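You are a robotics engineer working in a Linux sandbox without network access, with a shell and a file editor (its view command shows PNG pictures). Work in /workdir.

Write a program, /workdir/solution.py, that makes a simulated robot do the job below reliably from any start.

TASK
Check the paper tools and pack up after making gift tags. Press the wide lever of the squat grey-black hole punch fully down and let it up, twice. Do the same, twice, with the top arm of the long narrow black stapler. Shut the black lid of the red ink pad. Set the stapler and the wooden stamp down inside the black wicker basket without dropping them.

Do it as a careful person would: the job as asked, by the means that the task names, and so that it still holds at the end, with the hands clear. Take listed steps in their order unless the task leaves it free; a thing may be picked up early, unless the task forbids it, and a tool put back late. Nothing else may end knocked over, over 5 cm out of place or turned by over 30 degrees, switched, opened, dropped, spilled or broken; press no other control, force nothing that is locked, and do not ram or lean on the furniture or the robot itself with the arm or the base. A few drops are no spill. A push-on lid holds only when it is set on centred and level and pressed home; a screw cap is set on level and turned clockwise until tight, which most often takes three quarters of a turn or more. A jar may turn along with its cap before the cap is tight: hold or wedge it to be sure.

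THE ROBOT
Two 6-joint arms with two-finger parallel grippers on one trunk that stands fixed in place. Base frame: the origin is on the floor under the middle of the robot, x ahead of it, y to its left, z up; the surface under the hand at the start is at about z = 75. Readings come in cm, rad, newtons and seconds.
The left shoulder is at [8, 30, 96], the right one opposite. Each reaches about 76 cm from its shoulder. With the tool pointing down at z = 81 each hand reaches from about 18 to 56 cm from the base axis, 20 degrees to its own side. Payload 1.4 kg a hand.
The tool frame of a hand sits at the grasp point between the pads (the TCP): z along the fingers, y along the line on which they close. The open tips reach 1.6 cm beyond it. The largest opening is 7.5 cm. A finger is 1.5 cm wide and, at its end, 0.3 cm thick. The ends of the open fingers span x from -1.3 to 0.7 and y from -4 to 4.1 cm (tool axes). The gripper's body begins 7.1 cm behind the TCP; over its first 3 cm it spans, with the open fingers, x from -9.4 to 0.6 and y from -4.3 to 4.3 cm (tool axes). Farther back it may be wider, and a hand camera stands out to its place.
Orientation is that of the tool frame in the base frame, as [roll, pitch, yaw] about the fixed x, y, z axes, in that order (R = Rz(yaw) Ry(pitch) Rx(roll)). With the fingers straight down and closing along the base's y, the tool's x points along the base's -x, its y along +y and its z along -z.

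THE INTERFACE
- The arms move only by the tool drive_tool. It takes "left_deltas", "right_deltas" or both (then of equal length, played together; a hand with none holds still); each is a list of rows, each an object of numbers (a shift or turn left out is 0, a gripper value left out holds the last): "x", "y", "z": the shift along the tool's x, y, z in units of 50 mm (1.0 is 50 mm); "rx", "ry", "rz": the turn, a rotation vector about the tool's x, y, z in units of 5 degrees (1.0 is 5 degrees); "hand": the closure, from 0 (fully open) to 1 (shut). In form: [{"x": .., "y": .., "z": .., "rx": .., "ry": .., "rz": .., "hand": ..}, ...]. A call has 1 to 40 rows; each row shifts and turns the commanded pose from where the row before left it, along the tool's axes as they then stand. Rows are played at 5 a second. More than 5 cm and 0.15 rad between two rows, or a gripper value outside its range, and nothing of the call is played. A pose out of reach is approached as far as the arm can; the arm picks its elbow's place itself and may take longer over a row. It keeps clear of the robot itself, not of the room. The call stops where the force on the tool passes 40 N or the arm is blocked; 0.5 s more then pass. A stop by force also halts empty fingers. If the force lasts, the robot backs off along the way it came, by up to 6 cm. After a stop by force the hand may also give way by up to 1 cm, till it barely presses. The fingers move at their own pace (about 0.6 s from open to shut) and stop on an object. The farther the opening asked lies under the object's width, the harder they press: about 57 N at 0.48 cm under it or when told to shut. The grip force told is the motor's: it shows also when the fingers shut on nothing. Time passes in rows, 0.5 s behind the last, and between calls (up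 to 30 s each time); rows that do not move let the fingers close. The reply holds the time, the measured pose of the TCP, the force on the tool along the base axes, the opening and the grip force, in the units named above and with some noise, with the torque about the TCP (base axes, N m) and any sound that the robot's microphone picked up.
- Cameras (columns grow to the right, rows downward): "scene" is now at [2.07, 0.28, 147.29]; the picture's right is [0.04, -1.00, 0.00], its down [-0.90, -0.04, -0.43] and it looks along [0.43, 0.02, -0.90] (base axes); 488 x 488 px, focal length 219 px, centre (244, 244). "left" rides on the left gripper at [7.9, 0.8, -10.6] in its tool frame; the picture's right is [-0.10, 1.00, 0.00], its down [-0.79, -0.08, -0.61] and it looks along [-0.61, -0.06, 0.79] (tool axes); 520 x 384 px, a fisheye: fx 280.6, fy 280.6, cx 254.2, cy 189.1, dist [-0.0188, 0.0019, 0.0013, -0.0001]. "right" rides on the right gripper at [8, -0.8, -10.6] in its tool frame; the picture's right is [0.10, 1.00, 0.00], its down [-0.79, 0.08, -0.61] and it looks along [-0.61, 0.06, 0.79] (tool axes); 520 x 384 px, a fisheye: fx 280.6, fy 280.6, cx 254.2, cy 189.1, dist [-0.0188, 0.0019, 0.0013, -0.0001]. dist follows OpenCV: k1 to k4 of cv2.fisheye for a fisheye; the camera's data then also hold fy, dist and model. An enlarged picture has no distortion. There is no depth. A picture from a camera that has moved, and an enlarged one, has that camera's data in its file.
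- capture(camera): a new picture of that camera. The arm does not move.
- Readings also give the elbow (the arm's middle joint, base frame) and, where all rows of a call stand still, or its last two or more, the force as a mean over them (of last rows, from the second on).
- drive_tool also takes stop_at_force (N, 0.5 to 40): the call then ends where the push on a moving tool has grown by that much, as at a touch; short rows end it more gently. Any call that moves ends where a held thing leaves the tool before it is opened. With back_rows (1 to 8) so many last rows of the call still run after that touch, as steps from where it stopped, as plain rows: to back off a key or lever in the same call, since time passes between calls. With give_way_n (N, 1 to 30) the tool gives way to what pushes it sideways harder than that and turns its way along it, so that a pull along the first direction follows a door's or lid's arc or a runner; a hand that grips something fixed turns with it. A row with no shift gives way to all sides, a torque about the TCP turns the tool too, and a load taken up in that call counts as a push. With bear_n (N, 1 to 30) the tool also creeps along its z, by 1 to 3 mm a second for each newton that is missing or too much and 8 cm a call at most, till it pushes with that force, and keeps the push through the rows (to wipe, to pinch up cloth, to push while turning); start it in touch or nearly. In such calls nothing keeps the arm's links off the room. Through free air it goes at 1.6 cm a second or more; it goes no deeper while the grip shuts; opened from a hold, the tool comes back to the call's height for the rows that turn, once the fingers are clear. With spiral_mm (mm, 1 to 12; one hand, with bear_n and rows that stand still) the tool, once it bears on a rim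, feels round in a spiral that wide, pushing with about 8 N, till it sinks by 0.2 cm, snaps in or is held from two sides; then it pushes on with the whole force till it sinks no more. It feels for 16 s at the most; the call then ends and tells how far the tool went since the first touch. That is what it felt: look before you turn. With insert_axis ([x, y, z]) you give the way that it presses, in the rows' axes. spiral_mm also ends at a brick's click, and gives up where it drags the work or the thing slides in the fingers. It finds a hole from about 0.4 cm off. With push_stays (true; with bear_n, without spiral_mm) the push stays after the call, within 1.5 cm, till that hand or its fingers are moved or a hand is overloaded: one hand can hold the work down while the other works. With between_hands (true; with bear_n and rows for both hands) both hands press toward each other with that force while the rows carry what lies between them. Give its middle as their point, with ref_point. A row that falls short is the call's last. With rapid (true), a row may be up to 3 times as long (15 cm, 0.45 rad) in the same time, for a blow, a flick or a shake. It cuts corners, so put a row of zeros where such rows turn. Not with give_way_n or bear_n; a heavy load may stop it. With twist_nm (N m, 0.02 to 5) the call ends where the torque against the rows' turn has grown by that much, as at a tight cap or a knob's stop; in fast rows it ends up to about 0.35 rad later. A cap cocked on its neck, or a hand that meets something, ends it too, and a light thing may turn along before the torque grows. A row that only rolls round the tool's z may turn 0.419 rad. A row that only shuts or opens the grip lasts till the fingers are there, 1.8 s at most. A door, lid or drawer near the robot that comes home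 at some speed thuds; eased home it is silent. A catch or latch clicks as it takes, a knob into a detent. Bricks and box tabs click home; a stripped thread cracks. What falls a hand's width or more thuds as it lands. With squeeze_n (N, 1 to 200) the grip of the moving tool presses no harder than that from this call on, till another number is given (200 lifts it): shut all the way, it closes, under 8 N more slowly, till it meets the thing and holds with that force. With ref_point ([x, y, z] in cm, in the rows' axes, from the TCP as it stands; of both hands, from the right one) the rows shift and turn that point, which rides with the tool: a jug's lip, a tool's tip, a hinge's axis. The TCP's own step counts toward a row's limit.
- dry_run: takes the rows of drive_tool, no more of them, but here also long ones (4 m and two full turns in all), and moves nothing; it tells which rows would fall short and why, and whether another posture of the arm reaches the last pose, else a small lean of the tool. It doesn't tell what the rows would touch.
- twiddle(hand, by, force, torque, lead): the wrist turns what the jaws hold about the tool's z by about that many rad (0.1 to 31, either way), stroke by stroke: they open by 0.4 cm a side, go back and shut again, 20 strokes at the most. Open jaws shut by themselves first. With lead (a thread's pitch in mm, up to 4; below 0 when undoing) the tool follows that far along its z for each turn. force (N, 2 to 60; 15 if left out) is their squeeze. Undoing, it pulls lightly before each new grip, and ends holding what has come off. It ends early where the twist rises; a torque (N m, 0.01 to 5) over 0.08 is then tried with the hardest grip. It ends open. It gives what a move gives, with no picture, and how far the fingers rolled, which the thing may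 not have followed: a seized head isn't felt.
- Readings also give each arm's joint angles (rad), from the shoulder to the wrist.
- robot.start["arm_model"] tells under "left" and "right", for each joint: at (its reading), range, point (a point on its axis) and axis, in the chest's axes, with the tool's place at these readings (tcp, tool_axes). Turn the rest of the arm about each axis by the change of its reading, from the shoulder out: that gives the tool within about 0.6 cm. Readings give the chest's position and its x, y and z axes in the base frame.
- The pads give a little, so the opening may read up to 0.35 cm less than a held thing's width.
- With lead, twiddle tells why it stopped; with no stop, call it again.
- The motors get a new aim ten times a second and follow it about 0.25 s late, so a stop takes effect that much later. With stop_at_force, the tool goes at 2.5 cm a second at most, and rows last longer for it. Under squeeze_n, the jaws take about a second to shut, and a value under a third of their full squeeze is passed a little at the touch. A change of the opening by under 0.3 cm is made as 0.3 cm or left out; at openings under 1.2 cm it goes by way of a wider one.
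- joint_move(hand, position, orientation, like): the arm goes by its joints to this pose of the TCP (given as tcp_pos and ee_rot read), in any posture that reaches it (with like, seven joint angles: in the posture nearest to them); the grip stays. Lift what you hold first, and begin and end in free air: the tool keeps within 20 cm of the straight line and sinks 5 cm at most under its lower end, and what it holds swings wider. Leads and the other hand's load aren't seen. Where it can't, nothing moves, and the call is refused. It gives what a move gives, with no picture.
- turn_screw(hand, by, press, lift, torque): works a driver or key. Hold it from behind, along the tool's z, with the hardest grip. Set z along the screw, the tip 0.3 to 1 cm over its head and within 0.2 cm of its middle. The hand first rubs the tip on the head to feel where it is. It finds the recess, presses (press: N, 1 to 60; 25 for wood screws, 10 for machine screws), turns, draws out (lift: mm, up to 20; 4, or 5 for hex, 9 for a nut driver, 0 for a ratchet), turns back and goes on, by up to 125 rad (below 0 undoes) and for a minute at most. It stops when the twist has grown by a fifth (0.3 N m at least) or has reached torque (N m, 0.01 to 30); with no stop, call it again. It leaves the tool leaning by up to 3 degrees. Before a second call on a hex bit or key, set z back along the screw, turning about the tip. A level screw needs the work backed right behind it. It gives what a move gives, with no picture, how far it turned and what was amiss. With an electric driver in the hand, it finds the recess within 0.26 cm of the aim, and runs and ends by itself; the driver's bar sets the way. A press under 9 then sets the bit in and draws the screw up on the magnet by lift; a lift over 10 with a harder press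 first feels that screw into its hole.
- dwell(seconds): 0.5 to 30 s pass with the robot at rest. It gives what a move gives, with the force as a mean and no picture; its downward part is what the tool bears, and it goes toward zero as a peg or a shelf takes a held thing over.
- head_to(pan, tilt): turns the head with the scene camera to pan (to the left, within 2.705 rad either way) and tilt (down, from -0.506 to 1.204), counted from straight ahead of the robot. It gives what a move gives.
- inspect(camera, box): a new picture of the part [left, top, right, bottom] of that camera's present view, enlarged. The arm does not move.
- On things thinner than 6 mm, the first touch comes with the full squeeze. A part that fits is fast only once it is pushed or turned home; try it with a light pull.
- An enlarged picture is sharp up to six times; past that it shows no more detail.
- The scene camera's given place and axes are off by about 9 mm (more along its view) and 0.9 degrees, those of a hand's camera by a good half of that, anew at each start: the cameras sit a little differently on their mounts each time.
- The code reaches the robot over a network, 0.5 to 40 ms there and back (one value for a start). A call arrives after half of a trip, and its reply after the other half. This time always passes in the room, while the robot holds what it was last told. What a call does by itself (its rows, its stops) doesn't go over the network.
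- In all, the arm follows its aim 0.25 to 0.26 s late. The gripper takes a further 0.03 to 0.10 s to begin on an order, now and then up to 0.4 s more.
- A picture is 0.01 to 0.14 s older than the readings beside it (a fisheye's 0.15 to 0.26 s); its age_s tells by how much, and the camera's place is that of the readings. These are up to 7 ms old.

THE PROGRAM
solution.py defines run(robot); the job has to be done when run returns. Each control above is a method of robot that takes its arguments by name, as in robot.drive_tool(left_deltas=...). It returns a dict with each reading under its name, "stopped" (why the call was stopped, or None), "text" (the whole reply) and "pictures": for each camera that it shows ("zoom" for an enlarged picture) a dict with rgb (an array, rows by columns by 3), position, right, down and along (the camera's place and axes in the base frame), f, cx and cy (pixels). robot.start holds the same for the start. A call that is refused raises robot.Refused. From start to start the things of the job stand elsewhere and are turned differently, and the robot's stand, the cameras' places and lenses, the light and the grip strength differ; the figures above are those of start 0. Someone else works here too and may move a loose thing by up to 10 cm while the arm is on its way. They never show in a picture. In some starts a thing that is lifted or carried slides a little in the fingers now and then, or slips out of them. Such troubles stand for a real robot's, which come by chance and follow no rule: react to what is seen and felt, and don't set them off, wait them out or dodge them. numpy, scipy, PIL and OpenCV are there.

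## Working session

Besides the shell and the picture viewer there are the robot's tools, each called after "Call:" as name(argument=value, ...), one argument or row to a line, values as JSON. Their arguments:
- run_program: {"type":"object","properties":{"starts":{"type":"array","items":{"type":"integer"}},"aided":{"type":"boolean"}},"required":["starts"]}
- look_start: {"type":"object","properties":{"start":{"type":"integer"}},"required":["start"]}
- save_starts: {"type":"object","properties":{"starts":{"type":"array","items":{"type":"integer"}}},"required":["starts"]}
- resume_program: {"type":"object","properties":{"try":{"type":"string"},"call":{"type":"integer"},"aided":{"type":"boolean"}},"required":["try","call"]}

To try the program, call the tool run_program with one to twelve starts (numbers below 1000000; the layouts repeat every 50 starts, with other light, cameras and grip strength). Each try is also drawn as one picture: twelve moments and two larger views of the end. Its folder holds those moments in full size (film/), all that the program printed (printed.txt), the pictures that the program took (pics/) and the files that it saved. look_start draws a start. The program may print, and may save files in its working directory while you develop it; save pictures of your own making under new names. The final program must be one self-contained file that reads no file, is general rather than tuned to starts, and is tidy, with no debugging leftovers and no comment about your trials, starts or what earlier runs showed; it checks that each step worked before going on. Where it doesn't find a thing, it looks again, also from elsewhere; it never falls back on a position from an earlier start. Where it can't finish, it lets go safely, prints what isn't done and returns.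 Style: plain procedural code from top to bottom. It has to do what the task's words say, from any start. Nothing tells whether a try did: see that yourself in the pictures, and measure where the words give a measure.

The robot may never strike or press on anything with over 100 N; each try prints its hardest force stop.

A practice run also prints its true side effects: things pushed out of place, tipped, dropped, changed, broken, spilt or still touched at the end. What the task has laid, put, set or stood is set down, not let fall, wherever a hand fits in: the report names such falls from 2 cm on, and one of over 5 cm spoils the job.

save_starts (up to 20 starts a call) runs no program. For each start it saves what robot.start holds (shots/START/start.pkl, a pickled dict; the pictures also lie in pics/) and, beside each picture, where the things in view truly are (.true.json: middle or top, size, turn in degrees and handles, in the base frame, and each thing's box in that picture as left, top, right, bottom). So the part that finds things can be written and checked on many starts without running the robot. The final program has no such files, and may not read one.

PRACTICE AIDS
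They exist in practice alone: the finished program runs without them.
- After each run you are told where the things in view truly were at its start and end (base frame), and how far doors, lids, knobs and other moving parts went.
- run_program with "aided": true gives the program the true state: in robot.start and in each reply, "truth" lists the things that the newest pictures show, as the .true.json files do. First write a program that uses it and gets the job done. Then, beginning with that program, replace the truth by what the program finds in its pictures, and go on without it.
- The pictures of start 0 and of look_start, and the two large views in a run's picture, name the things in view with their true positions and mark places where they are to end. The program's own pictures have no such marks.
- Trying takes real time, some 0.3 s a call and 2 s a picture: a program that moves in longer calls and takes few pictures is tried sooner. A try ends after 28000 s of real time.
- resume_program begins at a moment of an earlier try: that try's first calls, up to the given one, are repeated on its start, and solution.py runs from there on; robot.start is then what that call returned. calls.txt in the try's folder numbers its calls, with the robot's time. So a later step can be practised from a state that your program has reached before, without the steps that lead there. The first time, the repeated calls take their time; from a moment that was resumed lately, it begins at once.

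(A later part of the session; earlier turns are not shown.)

```bash
cd /workdir; cat dev/p1_arm.py
```

```text
"""Try the hole punch and the stapler, shut the ink pad, and pack the stapler and the stamp.

Things are found by fitting the outlines of simple solid models to the pictures: first
from the head, then from the working hand just before it touches them. Hand poses are
chosen among many candidates by reach and by clearance. Lengths are in cm.
"""
import cv2
import numpy as np
from scipy.ndimage import distance_transform_edt, map_coordinates
from scipy.spatial.transform import Rotation

PUNCH, STAPLER, PAD, STAMP, BASKET = "hole punch", "stapler", "ink pad", "stamp", "basket"
HANDS = ("left", "right")
TABLE = 75.0
UP = np.array([0.0, 0.0, 1.0])

# The arms. Joints are taken as: slew, shoulder, elbow, wrist pitch, wrist yaw, roll.
SLEW_AXIS = {"left": np.array([6.0, 30.0, 96.0]), "right": np.array([6.0, -30.0, 96.0])}
SHOULDER_OUT, UPPER_ARM, FOREARM, WRIST, ELBOW_ZERO = 2.0, 26.4, 25.22, 7.4, 0.2401
WRIST_TO_TCP = np.array([4.41, 0.0, 16.62])
JOINT_LOW = np.array([-2.5, -1.53, ELBOW_ZERO, -1.53, -1.53, -2.05])
JOINT_HIGH = np.array([2.5, 2.05, 3.05, 1.53, 1.53, 2.05])
JOINT_STIFFNESS = np.array([80.0, 80.0, 80.0, 11.0, 10.0, 10.0])  # N m / rad
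FINGERTIP = np.array([0.0, 0.0, 1.6])
CAMERA = np.array([8.0, 0.0, -10.6])
WIDE_OPEN = 7.5
NO_LOAD = np.zeros((0, 4))
STILL = {"z": 0.0}


# ---------------------------------------------------------------- geometry

def turn(vector):
    """Rotation matrices from rotation vectors."""
    vector = np.asarray(vector, float)
    return Rotation.from_rotvec(vector.reshape(-1, 3)).as_matrix().reshape(vector.shape + (3,))


def about(axis, angle):
    """Rotation matrices about the x, y or z axis (0, 1, 2)."""
    return turn(np.multiply.outer(angle, np.eye(3)[axis]))


def turn_between(first, second):
    """The rotation vector, in the axes of first, that leads to second."""
    return Rotation.from_matrix(first.T @ second).as_rotvec()


def unit(vector):
    return vector / np.linalg.norm(vector, axis=-1, keepdims=True)


def ramp(value, zero_at, one_at):
    """A soft threshold that runs from 0 to 1 between two values."""
    return np.clip((value - zero_at) / (one_at - zero_at), 0, 1)


def grid(*axes):
    """All combinations of the given values, one to a row."""
    return np.stack(np.meshgrid(*axes, indexing="ij"), -1).reshape(-1, len(axes)).astype(float)


def attitude(heading, pitch, lean):
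    """Tool orientation: fingers pitched from straight down toward the heading, then leant sideways."""
    return about(2, heading) @ about(0, lean) @ about(1, np.pi - np.asarray(pitch))


def bearing(hand, point):
    """The direction in which the arm sees a point."""
    offset = np.asarray(point)[..., :2] - SLEW_AXIS[hand][:2]
    return np.arctan2(offset[..., 1], offset[..., 0])


def joints_for(hand, pos, rot):
    """Joint angles for tool poses; poses out of reach get a nearly straight elbow."""
    wrist = pos - rot @ WRIST_TO_TCP
    slew = bearing(hand, wrist)
    local = about(2, -slew) @ rot
    yaw = np.arcsin(np.clip(local[..., 1, 2], -1, 1))
    slope = np.arctan2(local[..., 0, 2], local[..., 2, 2]) % (2 * np.pi)
    roll = np.arctan2(local[..., 1, 0], local[..., 1, 1])
    offset = wrist - SLEW_AXIS[hand]
    out = np.hypot(offset[..., 0], offset[..., 1]) - SHOULDER_OUT - WRIST * np.sin(slope)
    up = offset[..., 2] - WRIST * np.cos(slope)
    cosine = (out ** 2 + up ** 2 - UPPER_ARM ** 2 - FOREARM ** 2) / (2 * UPPER_ARM * FOREARM)
    bend = np.arccos(np.clip(cosine, -1, np.cos(0.1)))
    shoulder = np.arctan2(out, up) - np.arctan2(FOREARM * np.sin(bend), UPPER_ARM + FOREARM * np.cos(bend))
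    elbow = bend + ELBOW_ZERO
    return np.stack([slew, shoulder, elbow, slope - shoulder - elbow, yaw, roll], -1)


def links_for(hand, joints):
    """The elbow, the wrist's pitch axis, the wrist's centre and the wrist's axes."""
    slew, shoulder, elbow, pitch = np.moveaxis(joints[..., :4], -1, 0)
    plane = about(2, slew)
    at_elbow = SLEW_AXIS[hand] + SHOULDER_OUT * plane[..., 0] + UPPER_ARM * (plane @ about(1, shoulder))[..., 2]
    at_pitch = at_elbow + FOREARM * (plane @ about(1, shoulder + elbow - ELBOW_ZERO))[..., 2]
    axes = plane @ about(1, shoulder + elbow + pitch)
    return at_elbow, at_pitch, at_pitch + WRIST * axes[..., 2], axes


def pose_for(hand, joints):
    """Tool poses for joint angles."""
    _, _, wrist, axes = links_for(hand, joints)
    rot = axes @ about(0, -joints[..., 4]) @ about(2, joints[..., 5])
    return wrist + rot @ WRIST_TO_TCP, rot


def joint_room(joints):
    """The least angle that any joint has left to its end; a stretched elbow counts as an end."""
    room = np.minimum(joints - JOINT_LOW, JOINT_HIGH - joints)
    room[..., 2] = np.minimum((joints[..., 2] - ELBOW_ZERO - 0.08) / 2.5, room[..., 2])
    return room.min(-1)


def within_reach(hand, pos, rot):
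    """The nearest poses that the joints allow; the place goes before the orientation."""
    for _ in range(3):
        reached, rot = pose_for(hand, np.clip(joints_for(hand, pos, rot), JOINT_LOW, JOINT_HIGH))
    return reached, rot


def hand_points(width):
    """Balls (x, y, z, radius; tool axes) that fill a gripper opened to this width."""
    balls = []
    finger = [(1.4, 0.4, -0.4, 0.3), (0.0, 0.5, -1.8, 0.6), (-1.5, 0.5, -3.3, 1.1),
              (-3.0, 0.5, -5.2, 1.9), (-4.6, 0.5, -8.8, 2.8), (-6.8, 0.5, -9.0, 2.8)]
    for z, near, far, thick in finger:
        for x in np.linspace(near, far, int((near - far) / 2.5) + 2):
            outer = thick * (1 - 0.4 * (near - x) / (near - far))
            balls += [(x, side * (width / 2 + outer - 0.2), z, 0.2) for side in (1, -1)]
    balls += [(x, y, -8.3, 1.3) for x in (-0.4, -4.4, -8.4) for y in (-3.3, 0, 3.3)]
    balls += [(-4.4, 0, -11.5, 3.2), (-4.4, 0, -15, 3.2), (-8.5, 0, -11, 1.8)]
    balls += [(x, 0, -11.9, 1.1) for x in (1, 3.5, 6)] + [(8.7, y, -11.5, 1.7) for y in (-0.7, 0.7)]
    return np.array(balls)


def arm_points(hand, pos, rot, balls):
    """Centres and radii of the given tool balls and of the arm's links, for many poses."""
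    elbow, pitch, wrist, axes = links_for(hand, joints_for(hand, pos, rot))
    links = [elbow + (pitch - elbow) * share for share in np.linspace(0, 1, 7)]
    links += [wrist, wrist - 5.5 * axes[..., 0], (wrist + pitch) / 2]
    centres = np.concatenate([pos[:, None] + balls[:, :3] @ rot.transpose(0, 2, 1), np.stack(links, 1)], 1)
    return centres, np.r_[balls[:, 3], 5.0, [3.6] * 5, 4.2, 4.0, 4.0, 4.0]


# ---------------------------------------------------------------- moving

def pose_of(job, hand):
    """The tool's pose as last read."""
    reading = job["reading"]
    return np.array(reading[hand + "_tcp_pos"]), Rotation.from_euler("xyz", reading[hand + "_ee_rot"]).as_matrix()


def lag_of(job, hand):
    """How far the command lies beyond the tool."""
    return job["aim"][hand][0] - pose_of(job, hand)[0]


def opening_of(job, hand):
    return job["reading"][hand + "_gripper_width"]


def told(job, words):
    """Whether the robot's last reply holds these words."""
    return words in job["reading"]["text"]


def drive(job, hand, rows):
    """Play rows on one arm. False if the robot refused them or ended them early."""
    for first in range(0, len(rows), 40):
        try:
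            job["reading"] = job["robot"].drive_tool(**{hand + "_deltas": rows[first:first + 40]})
            ended = job["reading"]["stopped"] or told(job, "out of reach")
        except job["robot"].Refused:
            ended = True
        if ended:
            job["aim"][hand] = pose_of(job, hand)
            job["were_stopped"].add(hand)
            return False
    return True


def in_steps(poses, pace):
    """The poses with as many in between as keep each step under pace cm and 0.1 rad."""
    steps = poses[:1]
    for (pos, rot), (next_pos, next_rot) in zip(poses, poses[1:]):
        spin = turn_between(rot, next_rot)
        count = int(max(np.linalg.norm(next_pos - pos) / pace, np.linalg.norm(spin) / 0.1)) + 1
        steps += [(pos + (next_pos - pos) * k / count, rot @ turn(spin * k / count)) for k in range(1, count + 1)]
    return steps


def follow(job, hand, poses, pace=2.5):
    """Lead the commanded pose through the given poses, as far as they are in reach, pace cm to a row."""
    places, rots = zip(*in_steps([job["aim"][hand], *poses], pace)[1:])
    path = in_steps([job["aim"][hand], *zip(*within_reach(hand, np.array(places), np.array(rots)))], 4.0)
    rows = []
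    for (pos, rot), (next_pos, next_rot) in zip(path, path[1:]):
        values = np.r_[(next_pos - pos) @ rot, np.degrees(turn_between(rot, next_rot))] / 5
        rows.append(dict(zip(("x", "y", "z", "rx", "ry", "rz"), values.tolist())))
    job["aim"][hand] = path[-1]
    return drive(job, hand, rows + [STILL])


def settle(job, hand, pos, tolerance=0.2):
    """Make up for sag and friction until the tool reads as being at pos."""
    for _ in range(3):
        miss = pos - pose_of(job, hand)[0]
        if np.linalg.norm(miss) < tolerance:
            break
        aim_pos, aim_rot = job["aim"][hand]
        follow(job, hand, [(aim_pos + 0.7 * np.clip(miss, -1, 1), aim_rot)], pace=0.4)


def set_opening(job, hand, width):
    drive(job, hand, [{"hand": float(np.clip(1 - width / WIDE_OPEN, 0, 1))}, STILL])


def pushing_aim(hand, pos, rot, force):
    """The command under which the springy arm, held at this pose, pushes down with this force."""
    joints = joints_for(hand, pos, rot)
    nudged_pos, nudged_rot = pose_for(hand, joints + 1e-4 * np.vstack([np.zeros(6), np.eye(6)]))
    height = (nudged_pos + nudged_rot @ FINGERTIP)[:, 2] / 100
    torque = -force * (height[1:] - height[0]) / 1e-4
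    return pose_for(hand, joints + torque / JOINT_STIFFNESS)


def tip_height(job, hand):
    pos, rot = pose_of(job, hand)
    return (pos + rot @ FINGERTIP)[2]
```

```bash
cd /workdir; cat dev/p4_job.py
```

```text
# ---------------------------------------------------------------- getting about

HEAD_POSES = [(0.15, 0.95), (0.4, 0.9), (-0.2, 1.0)]


def travel(job, hand, goal):
    """Take the tool to a pose, round or over what is in the way. False if it was stopped."""
    return follow(job, hand, plan_route(job, hand, goal, all_but(job, None))[1])


def rise(job, hand, height):
    """Take the tool straight up, as nearly as the arm can."""
    return follow(job, hand, zip(*raised(hand, *job["aim"][hand], np.linspace(0, height, 6)[1:])), pace=1.5)


def regain_aim(job, hand):
    """A stop leaves the command known only roughly; in free air it lies close to the tool."""
    if hand in job["were_stopped"]:
        job["aim"][hand] = pose_of(job, hand)


def back_off(job, hand):
    """Lift the tool clear of what it touches."""
    rise(job, hand, 4)
    regain_aim(job, hand)


def resting_pose(hand):
    """High up and to the side, out of the head's view of the table."""
    side = 1 if hand == "left" else -1
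    return np.array([29.0, side * 49.0, TABLE + 26]), attitude(side * np.radians(40), np.radians(12), 0.0)


def withdraw(job):
    """Bring both hands to their resting poses."""
    for hand in HANDS:
        for _ in range(3):
            if np.linalg.norm(pose_of(job, hand)[0] - resting_pose(hand)[0]) < 5:
                break
            if not travel(job, hand, resting_pose(hand)):
                back_off(job, hand)
        regain_aim(job, hand)
    job["were_stopped"].clear()


def aim_head(job, pan, tilt):
    job["reading"] = job["robot"].head_to(pan=pan, tilt=tilt)
    job["head_picture"] = job["robot"].capture(camera="scene")["pictures"]["scene"]


def get_ready(job):
    """Lift both hands clear of everything, swing them aside, and find the table."""
    for hand in HANDS:
        pos, rot = resting_pose(hand)
        rise(job, hand, max(pos[2] - job["aim"][hand][0][2], 0.1))
        follow(job, hand, zip(*swing(hand, job["aim"][hand], (pos, rot))))
        set_opening(job, hand, WIDE_OPEN)
        hand_view(job, hand)
    aim_head(job, *HEAD_POSES[0])
    map_table(job)


def search_from_above(job, hand, name):
    """Hold a hand out over the table and look for a thing with its camera."""
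    spot = np.array([54.0, 14.0 if hand == "left" else -14.0, TABLE + 26])
    pos, rot = within_reach(hand, spot[None], attitude(bearing(hand, spot), np.radians(20), 0.0)[None])
    if crowding(job, hand, pos, rot, all_but(job, None), WIDE_OPEN)[0] < 10:
        set_opening(job, hand, WIDE_OPEN)
        if travel(job, hand, (pos[0], rot[0])):
            view = without(hand_view(job, hand), on_table(job))
            score, thing = best_match(job, view, ways_to_lie(name), lambda match: fit_from_hand(view, match, rot[0]))
            if score > 0.7:
                job["things"][name] = resting_at(thing, TABLE)
        withdraw(job)


def survey(job, *needed):
    """Take the hands out of the way and look over the table. If a needed thing doesn't show, look again
    with the head turned other ways, and then with the empty hands. True if all of them were found."""
    withdraw(job)
    for head_pose in HEAD_POSES[1:] + HEAD_POSES[:1]:
        view = locate(job, [name for name in SHAPES if name not in job["packed"]])
        map_clutter(job, view)
        if all(name in job["things"] for name in needed):
            return True
        aim_head(job, *head_pose)
    for name in needed:
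        for hand in HANDS:
            if name not in job["things"] and not len(job["load"][hand]):
                search_from_above(job, hand, name)
    map_clutter(job, view)
    return all(name in job["things"] for name in needed)


def approach(job, name, planner):
    """Plan the work on a thing, bring the better placed hand close, and plan again from what its camera sees.
    Gives the plan, or None if the thing isn't there or can't be reached. A hand that keeps failing gives way."""
    plans = {hand: planner(job, hand, name) for hand in HANDS}
    able = [hand for hand in HANDS if plans[hand]["cost"] < OUT_OF_QUESTION]
    if not able:
        return None
    hand = min(able, key=lambda hand: plans[hand]["cost"] + 15 * len(job["poor_looks"][hand][1:]))
    plan = plans[hand]
    align_head(job, hand)
    for looks_left in (2, 1, 0):
        expected = job["things"][name]
        look_pos, look_rot = plan_look(job, hand, expected, plan["rot"])
        set_opening(job, hand, WIDE_OPEN)
        seen = travel(job, hand, (look_pos, look_rot)) and sight_from_hand(job, hand, expected)
        if not seen:
            break
        if looks_left == 2:
            learn_offset(job, hand, expected, seen)
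        job["things"][name] = seen
        plan = planner(job, hand, name)
        if plan["cost"] >= OUT_OF_QUESTION:
            break
        miss = np.linalg.norm(middle_of(seen) - middle_of(expected))
        if not looks_left or miss < 1.5 and np.linalg.norm(turn_between(look_rot, plan["rot"])) < 0.45:
            job["poor_looks"] = {hand: [] for hand in HANDS}
            return plan
    job["poor_looks"][hand].append(look_pos)
    return None


# ---------------------------------------------------------------- the levers and the lid

def press_once(job, plan):
    """Press a lever, harder step by step, past its knock at the end stop or until it sinks no
    further, and let it up. True if it went right down."""
    hand, rot = plan["hand"], plan["rot"]
    top, bottom = plan["top"] - rot @ FINGERTIP, plan["bottom"] - rot @ FINGERTIP
    settle(job, hand, top + 1.5 * UP)
    if last_look(job, hand, plan["thing"]) is None:
        return False
    lag = lag_of(job, hand) * [0.5, 0.5, 0]
    follow(job, hand, [(top + lag, rot)], pace=0.5)
    heights, knocked = [np.inf], False
    for force in (12, 19, 24, 28, 32, 36, 40, 44):
        ran = follow(job, hand, [pushing_aim(hand, bottom + lag, rot, force)], pace=0.5)
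        heights.append(tip_height(job, hand) - plan["bottom"][2])
        at_end = knocked or not ran or force > 30 and heights[-2] - heights[-1] < 0.12
        knocked = knocked or told(job, "thud")
        missed = heights[-1] < -2.5
        if at_end or missed:
            break
    if ran:
        follow(job, hand, [(bottom + lag, rot)], pace=0.6)
    else:
        back_off(job, hand)
    follow(job, hand, [(top + lag + 2.5 * UP, rot)], pace=0.6)
    return knocked or at_end and not missed and min(heights) < -0.3


def work_lever(job, name):
    """Press a lever fully down and let it up, twice."""
    presses = 0
    for _ in range(5):
        plan = survey(job, name) and approach(job, name, plan_press)
        if plan:
            hand, rot = plan["hand"], plan["rot"]
            set_opening(job, hand, 0.0)
            if travel(job, hand, (plan["top"] - rot @ FINGERTIP + 2 * UP, rot)):
                while presses < 2 and press_once(job, plan):
                    presses += 1
        if presses == 2:
            return True
    return False


def sweep_lid(job, plan):
    """Draw the lid down with the shut fingers and press it home. True if it clicked."""
    hand, (above, behind, *sweep) = plan["hand"], plan["sweep"]
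    set_opening(job, hand, 0.0)
    if not travel(job, hand, above):
        return False
    settle(job, hand, above[0], 0.3)
    if last_look(job, hand, job["things"][PAD]) is None:
        return False
    follow(job, hand, [(behind[0] + 0.7 * lag_of(job, hand), behind[1])], pace=0.6)
    settle(job, hand, behind[0], 0.3)
    lag = 0.5 * lag_of(job, hand)
    ran = follow(job, hand, [(pos + lag, rot) for pos, rot in sweep], pace=0.6)
    clicked, (pos, rot) = told(job, "click"), sweep[-1]
    for force in (8, 16, 24):
        if ran and (force == 8 or not clicked):
            ran = follow(job, hand, [pushing_aim(hand, pos + lag, rot, force)], pace=0.5)
            clicked = clicked or told(job, "click")
    if ran:
        follow(job, hand, [(pos + lag, rot)], pace=0.6)
    back_off(job, hand)
    job["things"][PAD] = with_lid(job["things"][PAD], 0.0)
    return clicked


def shut_lid(job, name):
    """Shut the pad. It has to look shut, and to have clicked or have been pressed once more."""
    sweeps, clicked = 0, False
    for _ in range(6):
        if survey(job, name):
            score, pad = inspected(job, job["things"][name], all_but(job, name))
            if score > 0.5:
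                job["things"][name] = pad
            if job["things"][name]["lid"] < 0.2 and (clicked or sweeps > 1):
                return True
            plan = approach(job, name, plan_lid)
            if plan:
                clicked = sweep_lid(job, plan)
                sweeps += 1
    return False


# ---------------------------------------------------------------- packing

HOVER = 4.5  # how far above its place a held thing stops before it is lowered by feel


def holding(job, grasp):
    """Whether the shut fingers stand as far apart as the thing is wide."""
    return abs(opening_of(job, grasp["hand"]) - grasp["width"]) < 0.9


def let_go(job, hand):
    """Open the fingers a little and take them up and away."""
    set_opening(job, hand, min(opening_of(job, hand) + 2.4, WIDE_OPEN))
    job["load"][hand] = NO_LOAD
    pos, rot = job["aim"][hand]
    follow(job, hand, [(pos - 1.5 * rot[:, 2] + 2.5 * UP, rot)], pace=0.8)


def pick_up(job, name, plan):
    """Grip the thing and lift it a little. False if it was no longer there or the fingers missed it."""
    hand, pos, rot = plan["hand"], plan["pos"], plan["rot"]
    set_opening(job, hand, plan["opening"])
    ready = pos - 3.5 * rot[:, 2] + 1.0 * UP
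    if not travel(job, hand, (ready, rot)):
        return False
    settle(job, hand, ready)
    shift = last_look(job, hand, job["things"][name])
    if shift is None:
        return False
    if follow(job, hand, [(pos + shift + 0.6 * lag_of(job, hand), rot)], pace=0.7):
        settle(job, hand, pos + shift)
        drive(job, hand, [{"hand": 1.0}, STILL, STILL])
        if holding(job, plan):
            job["packed"].pop(name, None)
            job["load"][hand] = load_of(job["things"].pop(name), pos, rot)
            follow(job, hand, [(job["aim"][hand][0] + 4 * UP, rot)], pace=0.7)
            return True
    let_go(job, hand)
    return False


def lower(job, hand, pos, rot):
    """From above a pose, lower a held thing in small steps until the hand no longer follows.
    True if that is near the pose."""
    settle(job, hand, pos + HOVER * UP, 0.3)
    heights = []
    for step in (2.2,) + (0.8,) * 11:
        ran = follow(job, hand, [(job["aim"][hand][0] - step * UP, rot)], pace=0.4)
        heights.append(pose_of(job, hand)[0][2])
        pushing = -lag_of(job, hand)[2]
        if not ran or pushing > 3 or len(heights) > 2 and heights[-3] - heights[-1] < 0.45:
            break
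    follow(job, hand, [(job["aim"][hand][0] + 0.7 * max(pushing, 0) * UP, rot)], pace=0.5)
    return np.linalg.norm(pose_of(job, hand)[0] - pos) < 4


def place_in_basket(job, thing, grasp):
    """Bring the thing over the basket, see that the basket is still there, and choose a place in it."""
    hand, placing = grasp["hand"], plan_into_basket(job, thing, grasp)
    if placing["cost"] < OUT_OF_QUESTION:
        over = raised(hand, placing["pos"], placing["rot"], np.array([BASKET_HEIGHT + 4]))
        if travel(job, hand, (over[0][0], over[1][0])):
            locate(job, [BASKET])
            if BASKET in job["things"] or survey(job, BASKET):
                return plan_into_basket(job, thing, grasp)
    return None


def set_down(job, thing, grasp, to_basket):
    """Set the held thing down in the basket or on the table. True if it stands there, still held."""
    hand = grasp["hand"]
    placing = place_in_basket(job, thing, grasp) if to_basket else plan_onto_table(job, thing, grasp, 2)[0]
    if not (placing and placing["cost"] < OUT_OF_QUESTION and holding(job, grasp)
            and travel(job, hand, (placing["pos"] + HOVER * UP, placing["rot"]))
            and lower(job, hand, placing["pos"], placing["rot"]) and holding(job, grasp)):
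        return False
    if to_basket:
        note_packed(job, placing["thing"])
    else:
        job["things"][thing["name"]] = placing["thing"]
    return True


def carry(job, name, plan):
    """Move the thing as planned, or failing that put it back. Afterwards the hand is empty.
    True if the thing was set down in the basket."""
    hand, thing = plan["hand"], job["things"][name]
    if not pick_up(job, name, plan):
        return False
    for to_basket in (plan["to_basket"], plan["to_basket"], False, False):
        if not holding(job, plan) or set_down(job, thing, plan, to_basket and BASKET in job["things"]):
            break
        back_off(job, hand)
    else:
        travel(job, hand, (plan["pos"] + HOVER * UP, plan["rot"]))
        lower(job, hand, plan["pos"], plan["rot"])
    let_go(job, hand)
    return name in job["packed"]


def is_packed(job, name):
    """Look for the thing in the basket. The wall may hide one that was set down there;
    it then counts as packed unless it shows on the table."""
    withdraw(job)
    view = locate(job, [BASKET])
    seen = BASKET in job["things"] and find_in_basket(job, name)
    if seen:
        note_packed(job, seen)
    elif name in job["packed"] and discover(job, view, name, least=0.75):
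        del job["packed"][name], job["things"][name]
    return name in job["packed"]


def pack(job, name):
    """Carry the thing, by way of the table if need be, until it has been set down in the basket."""
    for _ in range(8):
        plan = survey(job, name, BASKET) and approach(job, name, plan_carry)
        set_in = plan and carry(job, name, plan)
        left_on_table = name in job["things"] and name not in job["packed"]
        if not left_on_table and is_packed(job, name) and set_in:
            return True
    if name in job["packed"]:
        job["fell_in"].append(name)
    return name in job["packed"]


# ---------------------------------------------------------------- the job

def run(robot):
    job = {"robot": robot, "reading": robot.start, "things": {}, "packed": {}, "fell_in": [], "were_stopped": set(),
           "load": {hand: NO_LOAD for hand in HANDS}, "mount": {hand: (0.2, np.zeros(3)) for hand in HANDS},
           "head_error": np.zeros(3), "head_misses": {hand: [] for hand in HANDS},
           "poor_looks": {hand: [] for hand in HANDS}}
    job["aim"] = {hand: pose_of(job, hand) for hand in HANDS}
    steps = [("press the hole punch twice", work_lever, PUNCH), ("press the stapler twice", work_lever, STAPLER),
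             ("shut the ink pad", shut_lid, PAD), ("set the stapler in the basket", pack, STAPLER),
             ("set the stamp in the basket", pack, STAMP)]
    get_ready(job)
    while steps and steps[0][1](job, steps[0][2]):
        steps.pop(0)
    withdraw(job)
    undone = [f"set the {name} down gently (it fell into the basket)" for name in job["fell_in"]]
    undone += [step[0] for step in steps]
    print("Not done: " + "; ".join(undone) if undone else "All done.")
```

```bash
cd /workdir; sed -n '20,200p' runs/034_start201/log.txt | grep -v ' lag ' | cut -c1-260; ls runs/034_start201 runs/034_start201/film | head -80
```

```text
80 press True 6.33 [6.29/14N/7.4,5.70/18N/11.3,5.19/22N/14.1,4.85/26N/16.0,4.48/28N/16.0] up -0.0 -0.0
88 locate 55 asket[-0.2,1.4]0 k pad[0.3,1.5]0 punch[0.3,1.3]0 apler[0.1,1.4]-0 stamp[0.4,1.5]3
101 sight 60 left apler[0.2,-0.3]-2 exp [0.1,1.4]-0 True z 0.3 0.96 mount 0.41
104 sight 64 left apler[0.1,-0]-2 exp [0.2,-0.3]-2 True z 0.5 0.96 mount 0.52
104 plan 64 stapler (left,(0.6),17,)
110 check 70 True apler[0.1,-0]-2 [0.1,-0,-0.1]
115   SND 73 thud
126 press True 4.73 [4.84/12N/4.7,4.03/17N/8.4,3.79/21N/9.0] up -0.0 -0.0
130 check 81 True apler[0.1,-0]-2 [0.1,0.1,-0]
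135   SND 84 thud
146 press True 4.73 [4.66/12N/5.7,3.97/17N/8.6,3.79/21N/9.0] up -0.0 -0.0
156 locate 90 asket[-0.2,-0.3]0 k pad[0.4,-0.3]0 punch[0.3,-0.4]1 apler[0.2,-0.3]-0 stamp[0.5,-0.2]4
156   insp k pad[0.3,-0.4]0 0.98 100
169 sight 95 right k pad[-0.4,0.5]-2 exp [0.2,1.3]0 True z 2.0 0.84 mount 0.48
173 sight 99 right k pad[-0.2,0.4]-2 exp [-0.4,0.5]-2 True z 2.3 0.83 mount 0.48
173 plan 99 ink pad (right,(8.1),50,)
182 check 104 True k pad[-0.2,0.4]-2 [-0,0.3,-0.4]
195   SND 110 click
204 lid 112 True -0.0 None
212 locate 114 asket[-0.2,1.4]0 k pad[0.1,1.4]0 punch[0.3,1.3]1 apler[0.1,1.4]-0 stamp[0.4,1.5]4
212   insp k pad[0.3,1.2]-180 0.95 
212 locate 116 asket[-0.2,1.4]0 k pad[0.4,1.4]-180 punch[0.3,1.3]1 apler[0.1,1.4]-0 stamp[0.4,1.5]3
233 sight 121 left apler[-0,0.2]-2 exp [0.2,-0.3]-0 True z 0.5 0.9 mount 0.52
233 plan 121 stapler (left,(1.8),25,True)
239 check 126 True apler[-0,0.2]-2 [0.1,0.1,0.1]
248 pick 132 stapler True w 3.4 [56.6,9.2,78.4] 3
258 locate 135 asket[-0.3,-0.1]0
271   NUDGE 144 left [0.1,0.1,0] [53.5,43.7,78.6] [53.6,43.7,78.4] 48
274    lower True [0.2,0.2,-0.2] [-0.1/6.4/-2N/3.3,0.0/5.7/-0N/2.7,0.1/5.0/-0N/2.0,0.1/4.2/-0N/1.2,0.3/3.6/2N/0.6,0.9/3.5/4N/0.6,1.7/3.4/7N/0.6,0.6/3.5/3N/0.6]
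274 down 146 True True F [2,0,3] w 3.4 apler[-0.4,-0.3]-2 [75.6,78.8] 0 -0.0
283 locate 150 asket[-0.3,-0.1]0
283 inbasket 151 apler[0.1,-0.4]-4
283 locate 152 asket[-0.3,-0.1]0 k pad[0.4,-0.1]-180 punch[0.2,-0.2]0 stamp[0.4,0.1]4
319 sight 157 right stamp[-0.4,0.9]-1 exp [0.4,1.5]4 True z 1.8 0.89 mount 0.48
332 sight 161 right stamp[-0.7,1]1 exp [-0.4,0.9]-1 True z 1.7 0.82 mount 0.48
332 plan 161 stamp (right,(14.2),60,False)
357 check 168 True stamp[-0.7,1]1 [0.2,-0.1,0.3]
362   MOVED boo stamp [70.1,-1.7,78.6] 71.0 -> [70.3,-0.9,78.6] 72.0 tilt 0 call 173
366 pick 174 stamp True w 2.45 [69.4,-1.3,81.7] 2
378    lower False [0.9,0.7,4.3] [0.3/9.7/1N/0.2,2.2/9.4/7N/0.0,3.1/9.4/5N/0.0,1.0/9.5/-1N/0.0]
378 down 179 False False F [0,-0,-1] w 2.41 None [75,82.3] 1 -0.0
388    lower False [0.7,0.6,4.3] [0.5/9.9/1N/0.4,0.2/9.5/1N/0.0,2.3/9.4/4N/0.0,3.1/9.4/6N/0.0,1.1/9.5/-0N/0.0]
388 down 186 False False F [2,2,-0] w 2.41 None [75,82.3] 1 -0.0
397    lower False [1.2,0.9,4.4] [-0.2/9.5/0N/0.0,1.9/9.4/3N/0.0,2.6/9.4/5N/0.0,3.5/9.4/7N/0.0,1.2/9.6/-1N/0.0]
397 down 193 False False F [0,1,-1] w 2.38 None [75,82.3] 1 -0.0
406    lower False [0.9,0.6,4.4] [0.2/9.5/2N/0.0,2.3/9.4/5N/0.0,3.1/9.4/6N/0.0,1.1/9.6/-1N/0.0]
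406 down 199 False False F [0,1,-1] w 2.35 None [75,82.3] 1 -0.0
422    lower True [0.6,0.3,2.3] [-0.4/11.7/-0N/1.9,-0.9/11.0/-1N/1.6,-1.6/10.5/-1N/1.0,-0.6/9.4/-0N/0.0,0.1/9.3/1N/0.0,0.9/9.2/1N/0.0,0.3/9.2/-0N/0.0]
436 locate 213 asket[-0.3,1.4]0
436 inbasket 214 None
436   insp stamp[0.2,1.3]0 0.96 
436 locate 216 asket[-0.3,1.3]0 k pad[0.4,1.4]-180 punch[0.3,1.3]0 stamp[0.2,1.3]0
472 sight 221 left stamp[-0.7,0.3]-3 exp [0.2,-0.1]0 True z 0.0 0.89 mount 0.52
472 plan 221 stamp (left,(12.4),59,False)
487 check 227 True stamp[-0.7,0.3]-3 [0.3,0.1,0.2]
493 pick 231 stamp True w 2.79 [69,-0.6,79.9] 3
507    lower True [0.3,-0.3,0] [-0.4/9.7/-3N/4.5,0.1/7.9/1N/2.8,0.2/7.2/2N/2.0,0.1/6.3/2N/1.2,0.1/5.6/2N/0.4,0.5/5.2/2N/0.0,1.3/5.2/5N/0.0,0.4/5.2/-2N/0.0]
507 down 240 True False F [1,-0,-2] w 2.79 stamp[-1,0.6]-2 [75,82.4] 2 -0.0
520 locate 245 asket[-0.3,-0.1]0 k pad[0.4,-0.1]-180 punch[0.2,-0.2]0 stamp[0.1,-0.2]-1
543 sight 250 left stamp[0,0.3]-1 exp [0.1,-0.2]-1 True z 0.4 0.96 mount 0.52
543 plan 250 stamp (left,(2.0),15,True)
551 check 255 True stamp[0,0.3]-1 [-0.1,-0,0.1]
559 pick 261 stamp True w 2.79 [43.5,9.8,81.2] 1
571 locate 264 asket[-0.4,0.1]0
582    lower True [0.3,-0.1,0.6] [-0.0/10.3/-1N/4.4,0.3/8.5/1N/2.6,0.3/7.7/2N/1.8,0.3/6.9/1N/1.0,0.7/6.5/2N/0.6,1.5/6.4/7N/0.6,0.5/6.5/2N/0.6]
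582 down 272 True True F [-6,-0,2] w 2.79 stamp[-0.2,-0]-1 [75.6,82.9] 3 -0.0
596 locate 277 asket[-0.4,0.1]0
596 inbasket 278 stamp[-0.1,0.1]2
596 end calls 278 wall 742
runs/034_start201:
c031.pkl
c045.pkl
c070.pkl
c081.pkl
c104.pkl
c126.pkl
c168.pkl
c227.pkl
c255.pkl
calls.txt
film
film.png
log.txt
n144.pkl
pics
printed.txt
s022.pkl
s026.pkl
s060.pkl
s064.pkl
s095.pkl
s099.pkl
s121.pkl
s157.pkl
s161.pkl
s221.pkl
s250.pkl
solution.py
v018_head.jpg
v022_hand.jpg
v026_hand.jpg
v031_chk.jpg
v045_chk.jpg
v055_head.jpg
v060_hand.jpg
v064_hand.jpg
v070_chk.jpg
v081_chk.jpg
v090_head.jpg
v095_hand.jpg
v099_hand.jpg
v104_chk.jpg
v114_head.jpg
v116_head.jpg
v121_hand.jpg
v126_chk.jpg
v135_head.jpg
v150_head.jpg
v152_head.jpg
v157_hand.jpg
v161_hand.jpg
v168_chk.jpg
v213_head.jpg
v216_head.jpg
v221_hand.jpg
v227_chk.jpg
v245_head.jpg
v250_hand.jpg
v255_chk.jpg
v264_head.jpg
v277_head.jpg

runs/034_start201/film:
00_0s.png
01_24s.png
02_47s.png
03_72s.png
04_104s.png
05_131s.png
06_168s.png
07_222s.png
08_307s.png
09_392s.png
10_493s.png
11_596s.png
```

```bash
cd /workdir; cat dev/p3_plan.py
```

```text
# ---------------------------------------------------------------- room to move

OUT_OF_QUESTION = 100.0  # poses that cost this much are out of reach or run into something
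OWN_BODY = np.array([[[-40, -60, 0], [16.5, 60, 87]], [[-5, -38, 0], [13, 38, 100]]])  # the stand and the shoulders


def box_distance(points, low, high):
    """How far points lie outside a box; below 0 within it."""
    beyond = np.maximum(low - points, points - high)
    return np.linalg.norm(np.maximum(beyond, 0), axis=-1) + np.minimum(beyond.max(-1), 0)


def basket_depth(basket, points):
    """How far points lie inside the outer face of the basket's wall."""
    local = (points - basket["pos"]) @ basket["rot"]
    half = BASKET_FOOT + (BASKET_RIM - BASKET_FOOT) * ramp(local[..., 2:], 0, BASKET_HEIGHT) - 2
    return 2 - box_distance(local[..., :2], -half, half)


def distance_to(thing, points):
    """How far points lie from a thing; for the basket, from its walls and handles."""
    local = (points - thing["pos"]) @ thing["rot"]
    if thing["name"] != BASKET:
        return np.min([box_distance(local, part.min(0), part.max(0)) for part in thing["shape"]], 0)
    aside, above = np.abs(basket_depth(thing, points) - 0.6) - 0.6, local[..., 2] - BASKET_HEIGHT
    wall = np.where(above > 0, np.hypot(np.maximum(aside, 0), above), aside)
    handle = np.hypot(np.abs(local[..., 0]) - 17.8, np.hypot(local[..., 1], np.maximum(above, 0)) - 5.3) - 0.6
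    return np.minimum(wall, np.maximum(handle, -above))


def all_but(job, name):
    return [thing for thing in job["things"].values() if thing["name"] != name]


def clutter_distance(job, points):
    cells = points - job["head_error"] - job["clutter_origin"]
    return map_coordinates(job["clutter"], np.moveaxis(cells, -1, 0), order=1, mode="nearest")


def crowding(job, hand, pos, rot, things, width, load=NO_LOAD, margin=0.0):
    """The cost of tool poses for coming near things, clutter, the table or the robot's body."""
    centres, radii = arm_points(hand, pos, rot, np.vstack([load, hand_points(width)]))
    doubt = np.minimum(0.06 * np.linalg.norm(centres - pos[:, None], axis=-1), 1.0)
    gaps = np.min([box_distance(centres, low, high) for low, high in OWN_BODY], 0)
    for thing in things:
        near = np.linalg.norm(centres - middle_of(thing), axis=-1) < (34 if thing["name"] == BASKET else 17)
        gaps[near] = np.minimum(gaps[near], distance_to(thing, centres[near]))
    gaps -= radii
    height = (centres[..., 2] - TABLE - radii - doubt)[:, len(load):].min(1)
    clutter = (clutter_distance(job, centres) - radii - doubt).min(1)
    return (3 * np.maximum(2 + margin - (gaps - doubt).min(1), 0) ** 2 + 8 * np.maximum(1 - height, 0) ** 2
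            + 1.5 * np.clip(2 + margin - clutter, 0, 6) ** 2 + OUT_OF_QUESTION * ((gaps.min(1) < 0.1) | (height < 0)))


def strain(job, hand, pos, rot, *surroundings):
    """The cost of tool poses: for joints near their ends, and for crowding."""
    room = joint_room(joints_for(hand, pos, rot))
    cost = 5 * ramp(room, 0.2, 0.02) ** 2 + OUT_OF_QUESTION * (room < 0.02) * (1.02 - room)
    cost[room > 0] += crowding(job, hand, pos[room > 0], rot[room > 0], *surroundings)
    return cost


def raised(hand, pos, rot, lifts):
    """Poses above the given one, pitched or drawn in no more than the joints demand."""
    pitch, back = grid(np.radians(np.arange(0, 61, 3)), np.arange(0, 15, 1.5)).T
    outward = about(2, bearing(hand, pos))[:, 0]
    rots = turn(pitch[:, None] * np.cross(outward, UP)) @ rot
    places = pos + np.multiply.outer(lifts, UP)[:, None] - back[:, None] * outward
    wanted = np.clip(joint_room(joints_for(hand, pos[None], rot[None]))[0], 0.02, 0.08)
    room = joint_room(joints_for(hand, places, np.broadcast_to(rots, places.shape + (3,))))
    best = (6 * pitch + 0.7 * back + 300 * np.maximum(wanted - room, 0)).argmin(1)
    return places[np.arange(len(lifts)), best], rots[best]


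def swing(hand, first, last):
    """Poses from first to last with the joints turning evenly, and without a dip on the way."""
    ends = joints_for(hand, np.array([first[0], last[0]]), np.array([first[1], last[1]]))
    count = int(max(np.linalg.norm(last[0] - first[0]) / 2.5, np.abs(ends[1] - ends[0]).max() / 0.1)) + 2
    pos, rot = pose_for(hand, np.linspace(ends[0], ends[1], count))
    pos[:, 2] = np.maximum(pos[:, 2], np.linspace(first[0][2], last[0][2], count))
    return pos, rot


def plan_route(job, hand, goal, things):
    """Up, across and down to the goal, no higher than needed. Gives the cost and the poses."""
    start, width, load = job["aim"][hand], opening_of(job, hand), job["load"][hand]
    routes = []
    for level in TABLE + np.arange(0, 38, 3):
        (up_pos, up_rot), (down_pos, down_rot) = (
            raised(hand, *end, np.linspace(0, level - end[0][2], int((level - end[0][2]) / 3) + 2)
                   if level > end[0][2] else np.zeros(1)) for end in (start, goal))
        across = swing(hand, (up_pos[-1], up_rot[-1]), (down_pos[-1], down_rot[-1]))
        pos, rot = within_reach(hand, np.concatenate([up_pos[1:], across[0][1:], down_pos[-2::-1]]),
                                np.concatenate([up_rot[1:], across[1][1:], down_rot[-2::-1]]))
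        length = np.linalg.norm(np.diff(np.vstack([start[0], pos]), axis=0), axis=1).sum()
        margin = min(0.25 * np.linalg.norm(goal[0] - start[0]), 2.5)
        sagging = across[0] - 0.5 * margin * UP
        cost = (0.4 * crowding(job, hand, pos, rot, things, width, load).sum()
                + 0.5 * crowding(job, hand, sagging, across[1], things, width, load, margin).max())
        routes.append((cost + 0.15 * length, list(zip(pos, rot))))
    return min(routes, key=lambda route: route[0])


# ---------------------------------------------------------------- choosing poses

# For each lever: where to press, a point on its axis, and how far it turns about y.
LEVERS = {PUNCH: (np.array([3.5, 0, 7.15]), np.array([-2.9, 0, 3.4]), np.radians(16)),
          STAPLER: (np.array([-4.3, 0, 5.9]), np.array([5.85, 0, 2.4]), np.radians(-9))}
# Where a standing thing can be gripped, and its width there.
HOLDS = {STAPLER: [((0.3, 0, 4.5), 3.5), ((-4.0, 0, 4.9), 3.3), ((4.0, 0, 4.0), 3.3)], STAMP: [((0, 0, 5.8), 2.9)]}


def plan_look(job, hand, thing, rot):
    """A pose close to the thing from which the hand's camera sees it whole, away from where it failed to."""
    back, aside, away, up = grid([-2, 0, 2, 4], [-4, 0, 4], np.arange(5, 19, 1.5), [0, 3, 6]).T
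    pos = middle_of(thing) + np.c_[-back, aside, -away] @ rot.T + up[:, None] * UP
    corners = np.vstack([part[::5] for part in parts_of(thing)])
    rays = corners - (pos + rot @ CAMERA)[:, None]
    slope = -(rays @ rot[:, 0]) / (rays @ rot[:, 2])
    unseen = (slope < 0.08) | (slope > 1.4)
    for other in all_but(job, thing["name"]):
        unseen |= (distance_to(other, corners - np.multiply.outer(np.arange(0.2, 1, 0.15), rays)) < 0.3).any(0)
    cost = strain(job, hand, pos, np.tile(rot, (len(pos), 1, 1)), all_but(job, None), WIDE_OPEN, NO_LOAD, 1.5)
    cost += 25 * unseen.mean(1) + 0.6 * np.linalg.norm(pos - middle_of(thing), axis=1) + 0.4 * np.abs(aside)
    for tried in job["poor_looks"][hand]:
        cost += 10 * ramp(np.linalg.norm(pos - tried, axis=1), 7, 0)
    return pos[cost.argmin()], rot


def plan_press(job, hand, name):
    """How to stand the shut fingers on a lever: under the wrist, so that the push goes straight down."""
    thing = job["things"][name]
    grip, axis, angle = LEVERS[name]
    top, bottom = (thing["pos"] + thing["rot"] @ (axis + about(1, a) @ (grip - axis)) for a in (0.0, angle))
    heading, pitch, lean = np.radians(grid(np.arange(-90, 91, 15), np.arange(-10, 46, 3), np.arange(-30, 31, 6))).T
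    rot = attitude(bearing(hand, top) + heading, pitch, lean)
    pos = bottom - rot @ FINGERTIP
    wrist = links_for(hand, joints_for(hand, pos, rot))[1]
    cost = 0.04 * ((wrist - bottom)[:, :2] ** 2).sum(1) + np.abs(heading) + 4 * (1 + rot[:, 2, 2])
    cost += np.maximum(*(strain(job, hand, pos + lift * UP, rot, all_but(job, name), 0.0) for lift in (0, 4)))
    return {"cost": cost.min(), "hand": hand, "rot": rot[cost.argmin()], "thing": thing, "top": top, "bottom": bottom}


def plan_lid(job, hand, name):
    """A sweep of the shut fingers: down behind the lid, up to its edge, and round with it until it is shut."""
    pad = job["things"][name]
    angles = np.r_[pad["lid"], pad["lid"], np.linspace(pad["lid"], 0, 13)]
    side, heading, first, last = grid([-2, 0, 2], np.radians(np.arange(-45, 46, 15)),
                                      np.radians(np.arange(0, 61, 5)), np.radians(np.arange(0, 46, 5))).T[..., None]
    pitch = last + (first - last) * angles / max(pad["lid"], 0.01)
    rot = attitude(np.arctan2(pad["rot"][1, 0], pad["rot"][0, 0]) + heading + 0 * pitch, pitch, 0 * pitch)
    lid, fingers = pad["rot"] @ about(1, angles), rot[..., 2]
    edge = pad["pos"] + pad["rot"] @ LID_HINGE + lid @ [-LID_LENGTH, 0, LID_THICK] + side[..., None] * pad["rot"][:, 1]
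    steep = np.cos(pitch)[..., None]
    on_edge = (fingers * lid[..., 2]).sum(-1, keepdims=True) > 0
    pos = edge + np.where(on_edge, np.maximum(1.7 / steep, 2.2) * fingers, 2.2 * lid[..., 0])
    pos -= rot @ (FINGERTIP + [0.4, 0, 0])
    pos[:, :2] += 2.0 * ramp(pad["lid"], 0.6, 1.3) / steep[:, :2] * (pad["rot"][:, 0] - 0.08 * UP)
    pos[:, 0] -= 4.5 * fingers[:, 0]
    some = [0, 1, 2, 5, 8, 11, 14]
    cost = strain(job, hand, pos[:, some].reshape(-1, 3), rot[:, some].reshape(-1, 3, 3), all_but(job, name), 0.0)
    cost = cost.reshape(len(pos), -1).max(1) + (0.3 * np.abs(side) + 2 * np.abs(heading) + 6 * first + 4 * last)[:, 0]
    best = cost.argmin()
    return {"cost": cost[best], "hand": hand, "rot": rot[best, 0], "sweep": list(zip(pos[best], rot[best]))}


def load_of(thing, pos, rot):
    """Balls, in tool axes, on the corners and edges of a held thing."""
    boxes = [grid(np.linspace(low[0], high[0], int((high[0] - low[0]) / 3.5) + 2), *zip(low[1:], high[1:]))
             for low, high in ((part.min(0), part.max(0)) for part in thing["shape"][::2])]
    points = (np.vstack(boxes) @ thing["rot"].T + thing["pos"] - pos) @ rot
    return np.c_[points, np.zeros(len(points))]


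def holds_of(thing):
    """Where to grip a thing, best first, and how wide it is there: the stapler across its arm,
    the stamp by its knob, and either across its body if it has fallen over."""
    if is_upright(thing):
        return [(thing["pos"] + thing["rot"] @ point, width) for point, width in HOLDS[thing["name"]]]
    if thing["name"] == STAPLER:
        point, width = [1.0, 0, 2.7], 5.0
    else:
        point, width = [0, 0, 0.9], 5.2 if abs(thing["rot"][2, 0]) < 0.5 else 3.2
    point = thing["pos"] + thing["rot"] @ point
    return [(np.r_[point[:2], max(point[2], thing["pos"][2] - thing["rest"] + 2.4)], width)]


def grasps_at(job, hand, thing, point, width):
    """The best grasp at this point for each pitch of the fingers."""
    if thing["name"] == STAMP and is_upright(thing):
        headings = bearing(hand, point) + np.radians(np.arange(-90, 91, 15))
        leans, lean_cost = np.arange(-40, 41, 10), 12
    else:
        length = thing["rot"][:, 0 if thing["name"] == STAPLER else 2]
        headings = np.arctan2(length[1], length[0]) + [0, np.pi]
        leans, lean_cost = np.arange(-24, 25, 4), 120
    heading, pitch, lean, depth, spare = grid(headings, np.radians(np.arange(-40, 66, 5)), np.radians(leans),
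                                              [-1.2, -0.4, 0.4], [2.0, 3.4]).T
    rot = attitude(heading, pitch, lean)
    pos = point - np.einsum("nij,nj->ni", rot, np.c_[0.4 * depth - 0.35, 0 * depth, depth])
    as_now = ramp((rot * job["aim"][hand][1]).sum((1, 2)), 2.75, 2.9)
    cost = lean_cost * lean ** 2 + 2 * pitch ** 2 + 1.5 * (3.4 - spare) + 1.5 * (1 - as_now)
    cost += 3 * (depth + (1.2 if thing["name"] == STAPLER else 0.6)) ** 2
    openings = np.minimum(width + spare, WIDE_OPEN)
    for opening in np.unique(openings):
        these = np.flatnonzero(openings == opening)
        cost[these] += np.maximum(*(strain(job, hand, pos[these] - back * rot[these, :, 2], rot[these],
                                           all_but(job, thing["name"]), opening) for back in (0, 3.5)))
    best = [np.flatnonzero(pitch == value)[cost[pitch == value].argmin()] for value in np.unique(pitch)]
    return [{"cost": cost[i], "hand": hand, "pos": pos[i], "rot": rot[i], "opening": openings[i], "width": width}
            for i in best]


def plan_grasps(job, hand, thing):
    """Ways to grip a thing, best first. Other holds than the best count only where that one is crowded."""
    first, *others = holds_of(thing)
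    grasps = grasps_at(job, hand, thing, *first)
    for hold in others if min(grasp["cost"] for grasp in grasps) > 20 else ():
        grasps += [dict(grasp, cost=grasp["cost"] + 15) for grasp in grasps_at(job, hand, thing, *hold)]
    return sorted((grasp for grasp in grasps if grasp["cost"] < OUT_OF_QUESTION), key=lambda grasp: grasp["cost"])


def plan_placings(job, thing, grasp, spots, spot_cost, count):
    """The best few ways to set the grasped thing down on one of the spots, the way down included."""
    hand, middle, others = grasp["hand"], middle_of(thing), all_but(job, thing["name"])
    index, yaw = grid(np.arange(len(spots)), np.radians(np.arange(0, 360, 15))).T
    index, spin = index.astype(int), about(2, yaw)
    shifts = spots[index] - [middle[0], middle[1], thing["pos"][2] - thing["rest"]]
    pos, rot = middle + shifts + spin @ (grasp["pos"] - middle), spin @ grasp["rot"]
    load, opening = load_of(thing, grasp["pos"], grasp["rot"]), grasp["width"] + 2
    liking = spot_cost(spots[index], spin @ thing["rot"])
    cost = liking + strain(job, hand, pos, rot, others, opening, load, 1.0)
    placings = []
    for i in np.argsort(cost)[:4 * count]:
        column = raised(hand, pos[i], rot[i], np.arange(3, 19 if spots[0, 2] > TABLE else 7, 3.0))
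        way_down = strain(job, hand, *column, others, opening, load, 1.0).max()
        placings.append({"cost": max(cost[i], liking[i] + way_down), "pos": pos[i], "rot": rot[i],
                         "thing": resting_at(shifted(thing, *shifts[i, :2], yaw[i]), spots[0, 2])})
    return sorted(placings, key=lambda placing: placing["cost"])[:count]


def plan_into_basket(job, thing, grasp):
    """Where in the basket to set the thing; the first thing goes toward one end, to leave room."""
    basket = job["things"][BASKET]
    spots = grid(np.arange(-12, 12.1, 2), np.arange(-6, 6.1, 2), [BASKET_FLOOR]) @ basket["rot"].T + basket["pos"]
    spots[:, 2] = TABLE + BASKET_FLOOR

    def spot_cost(places, _):
        return 4 * ramp(np.abs((places - basket["pos"]) @ basket["rot"][:, 0]), 6, 0) * (not job["packed"])

    return plan_placings(job, thing, grasp, spots, spot_cost, 2)[0]


def plan_onto_table(job, thing, grasp, count):
    """Free places on the table from which the arm on the basket's side can take the thing with ease."""
    basket = job["things"][BASKET]
    packer = min(HANDS, key=lambda hand: np.linalg.norm(basket["pos"] - SLEW_AXIS[hand]))
    spots = grid(np.arange(28, 70, 2.5), np.arange(-30, 31, 2.5), [TABLE])
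    spots = spots[(table_room(job, spots) > 4) & (basket_depth(basket, spots) < -5)]
    corners = np.vstack(thing["shape"])[::4]

    def spot_cost(places, rots):
        offset = (places - SLEW_AXIS[packer])[:, :2]
        askew = 1 - (unit(offset) * rots[:, :2, 0]).sum(1) ** 2
        edge = table_room(job, places[:, None] + corners @ rots.transpose(0, 2, 1)).min(1)
        return (0.03 * np.maximum(np.linalg.norm(offset, axis=1) - 42, 0) ** 2 + 3 * np.maximum(4 - edge, 0) ** 2
                + 6 * askew * (thing["name"] == STAPLER) + 6 * ramp(distance_to(basket, places + 12 * UP), 11, 3))

    return plan_placings(job, thing, grasp, spots, spot_cost, count)


def plan_direct(job, thing, hands):
    """The best grasp and placing that take the thing straight into the basket."""
    best = {"cost": np.inf}
    for hand in hands:
        for grasp in plan_grasps(job, hand, thing)[:10]:
            if grasp["cost"] < best["cost"]:
                placing = plan_into_basket(job, thing, grasp)
                if grasp["cost"] + placing["cost"] < best["cost"]:
                    best = dict(grasp, cost=grasp["cost"] + placing["cost"], placing=placing, to_basket=True)
    return best


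def plan_carry(job, hand, name):
    """Straight into the basket if that is easy, else first to a better place on the table."""
    thing = job["things"][name]
    best = plan_direct(job, thing, [hand])
    for grasp in plan_grasps(job, hand, thing)[:2]:
        if grasp["cost"] + 12 < best["cost"]:
            for placing in plan_onto_table(job, thing, grasp, 2):
                cost = grasp["cost"] + placing["cost"] + 6
                if cost < best["cost"]:
                    cost += plan_direct(job, placing["thing"], HANDS)["cost"]
                if cost < best["cost"]:
                    best = dict(grasp, cost=cost, placing=placing, to_basket=False)
    return best
```

```bash
cd /workdir; sed -n '1,3p' runs/034_start201/calls.txt | cut -c1-300; grep -E '^ *(16[2-9]|17[0-9])\b' runs/034_start201/calls.txt | cut -c1-260; grep ' lag ' runs/034_start201/log.txt | sed -n '12,24p'
```

```text
1 2.8 s drive_tool
2 5.9 s drive_tool
3 6.8 s drive_tool
162 349.7 s drive_tool
163 352.5 s drive_tool
164 353.8 s drive_tool
165 354.9 s drive_tool
166 355.8 s drive_tool
167 356.6 s drive_tool
168 356.6 s capture
169 358.7 s drive_tool
170 359.8 s drive_tool
171 360.9 s drive_tool
172 362.1 s drive_tool
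173 363.7 s drive_tool
174 365.6 s drive_tool
175 371.8 s drive_tool
176 372.9 s drive_tool
177 374.8 s drive_tool
178 375.9 s drive_tool
179 377.7 s drive_tool
212    lag r r 29 z 25 tilt 12 - [0,0.1,0.3] 0
232    lag l r 51 z 10 tilt 24 - [0.3,0,0.3] 0
237    lag l r 54 z 8 tilt 25 - [0,0.2,-1.1] 0
258    lag l r 48 z 21 tilt 23 L [0.5,0.3,0.4] 1
261    lag l r 48 z 7 tilt 23 L [0.5,0.3,0.3] 1
283    lag l r 30 z 26 tilt 11 - [-0.2,-0,-0.1] 0
318    lag r r 67 z 8 tilt 57 - [-0.8,0.1,-1.3] 0
331    lag r r 66 z 7 tilt 60 - [-0.4,0.4,0.5] 0
352    lag r r 67 z 10 tilt 61 - [-0.7,0.1,-1.2] 1
372    lag r r 56 z 10 tilt 60 L [-0.6,0.1,-0.5] 0
381    lag r r 56 z 10 tilt 60 L [-0.5,0,-0.4] 0
391    lag r r 56 z 9 tilt 59 L [-0.3,0.1,0.1] 0
400    lag r r 56 z 10 tilt 60 L [-0.6,-0.2,-0.4] 0
```

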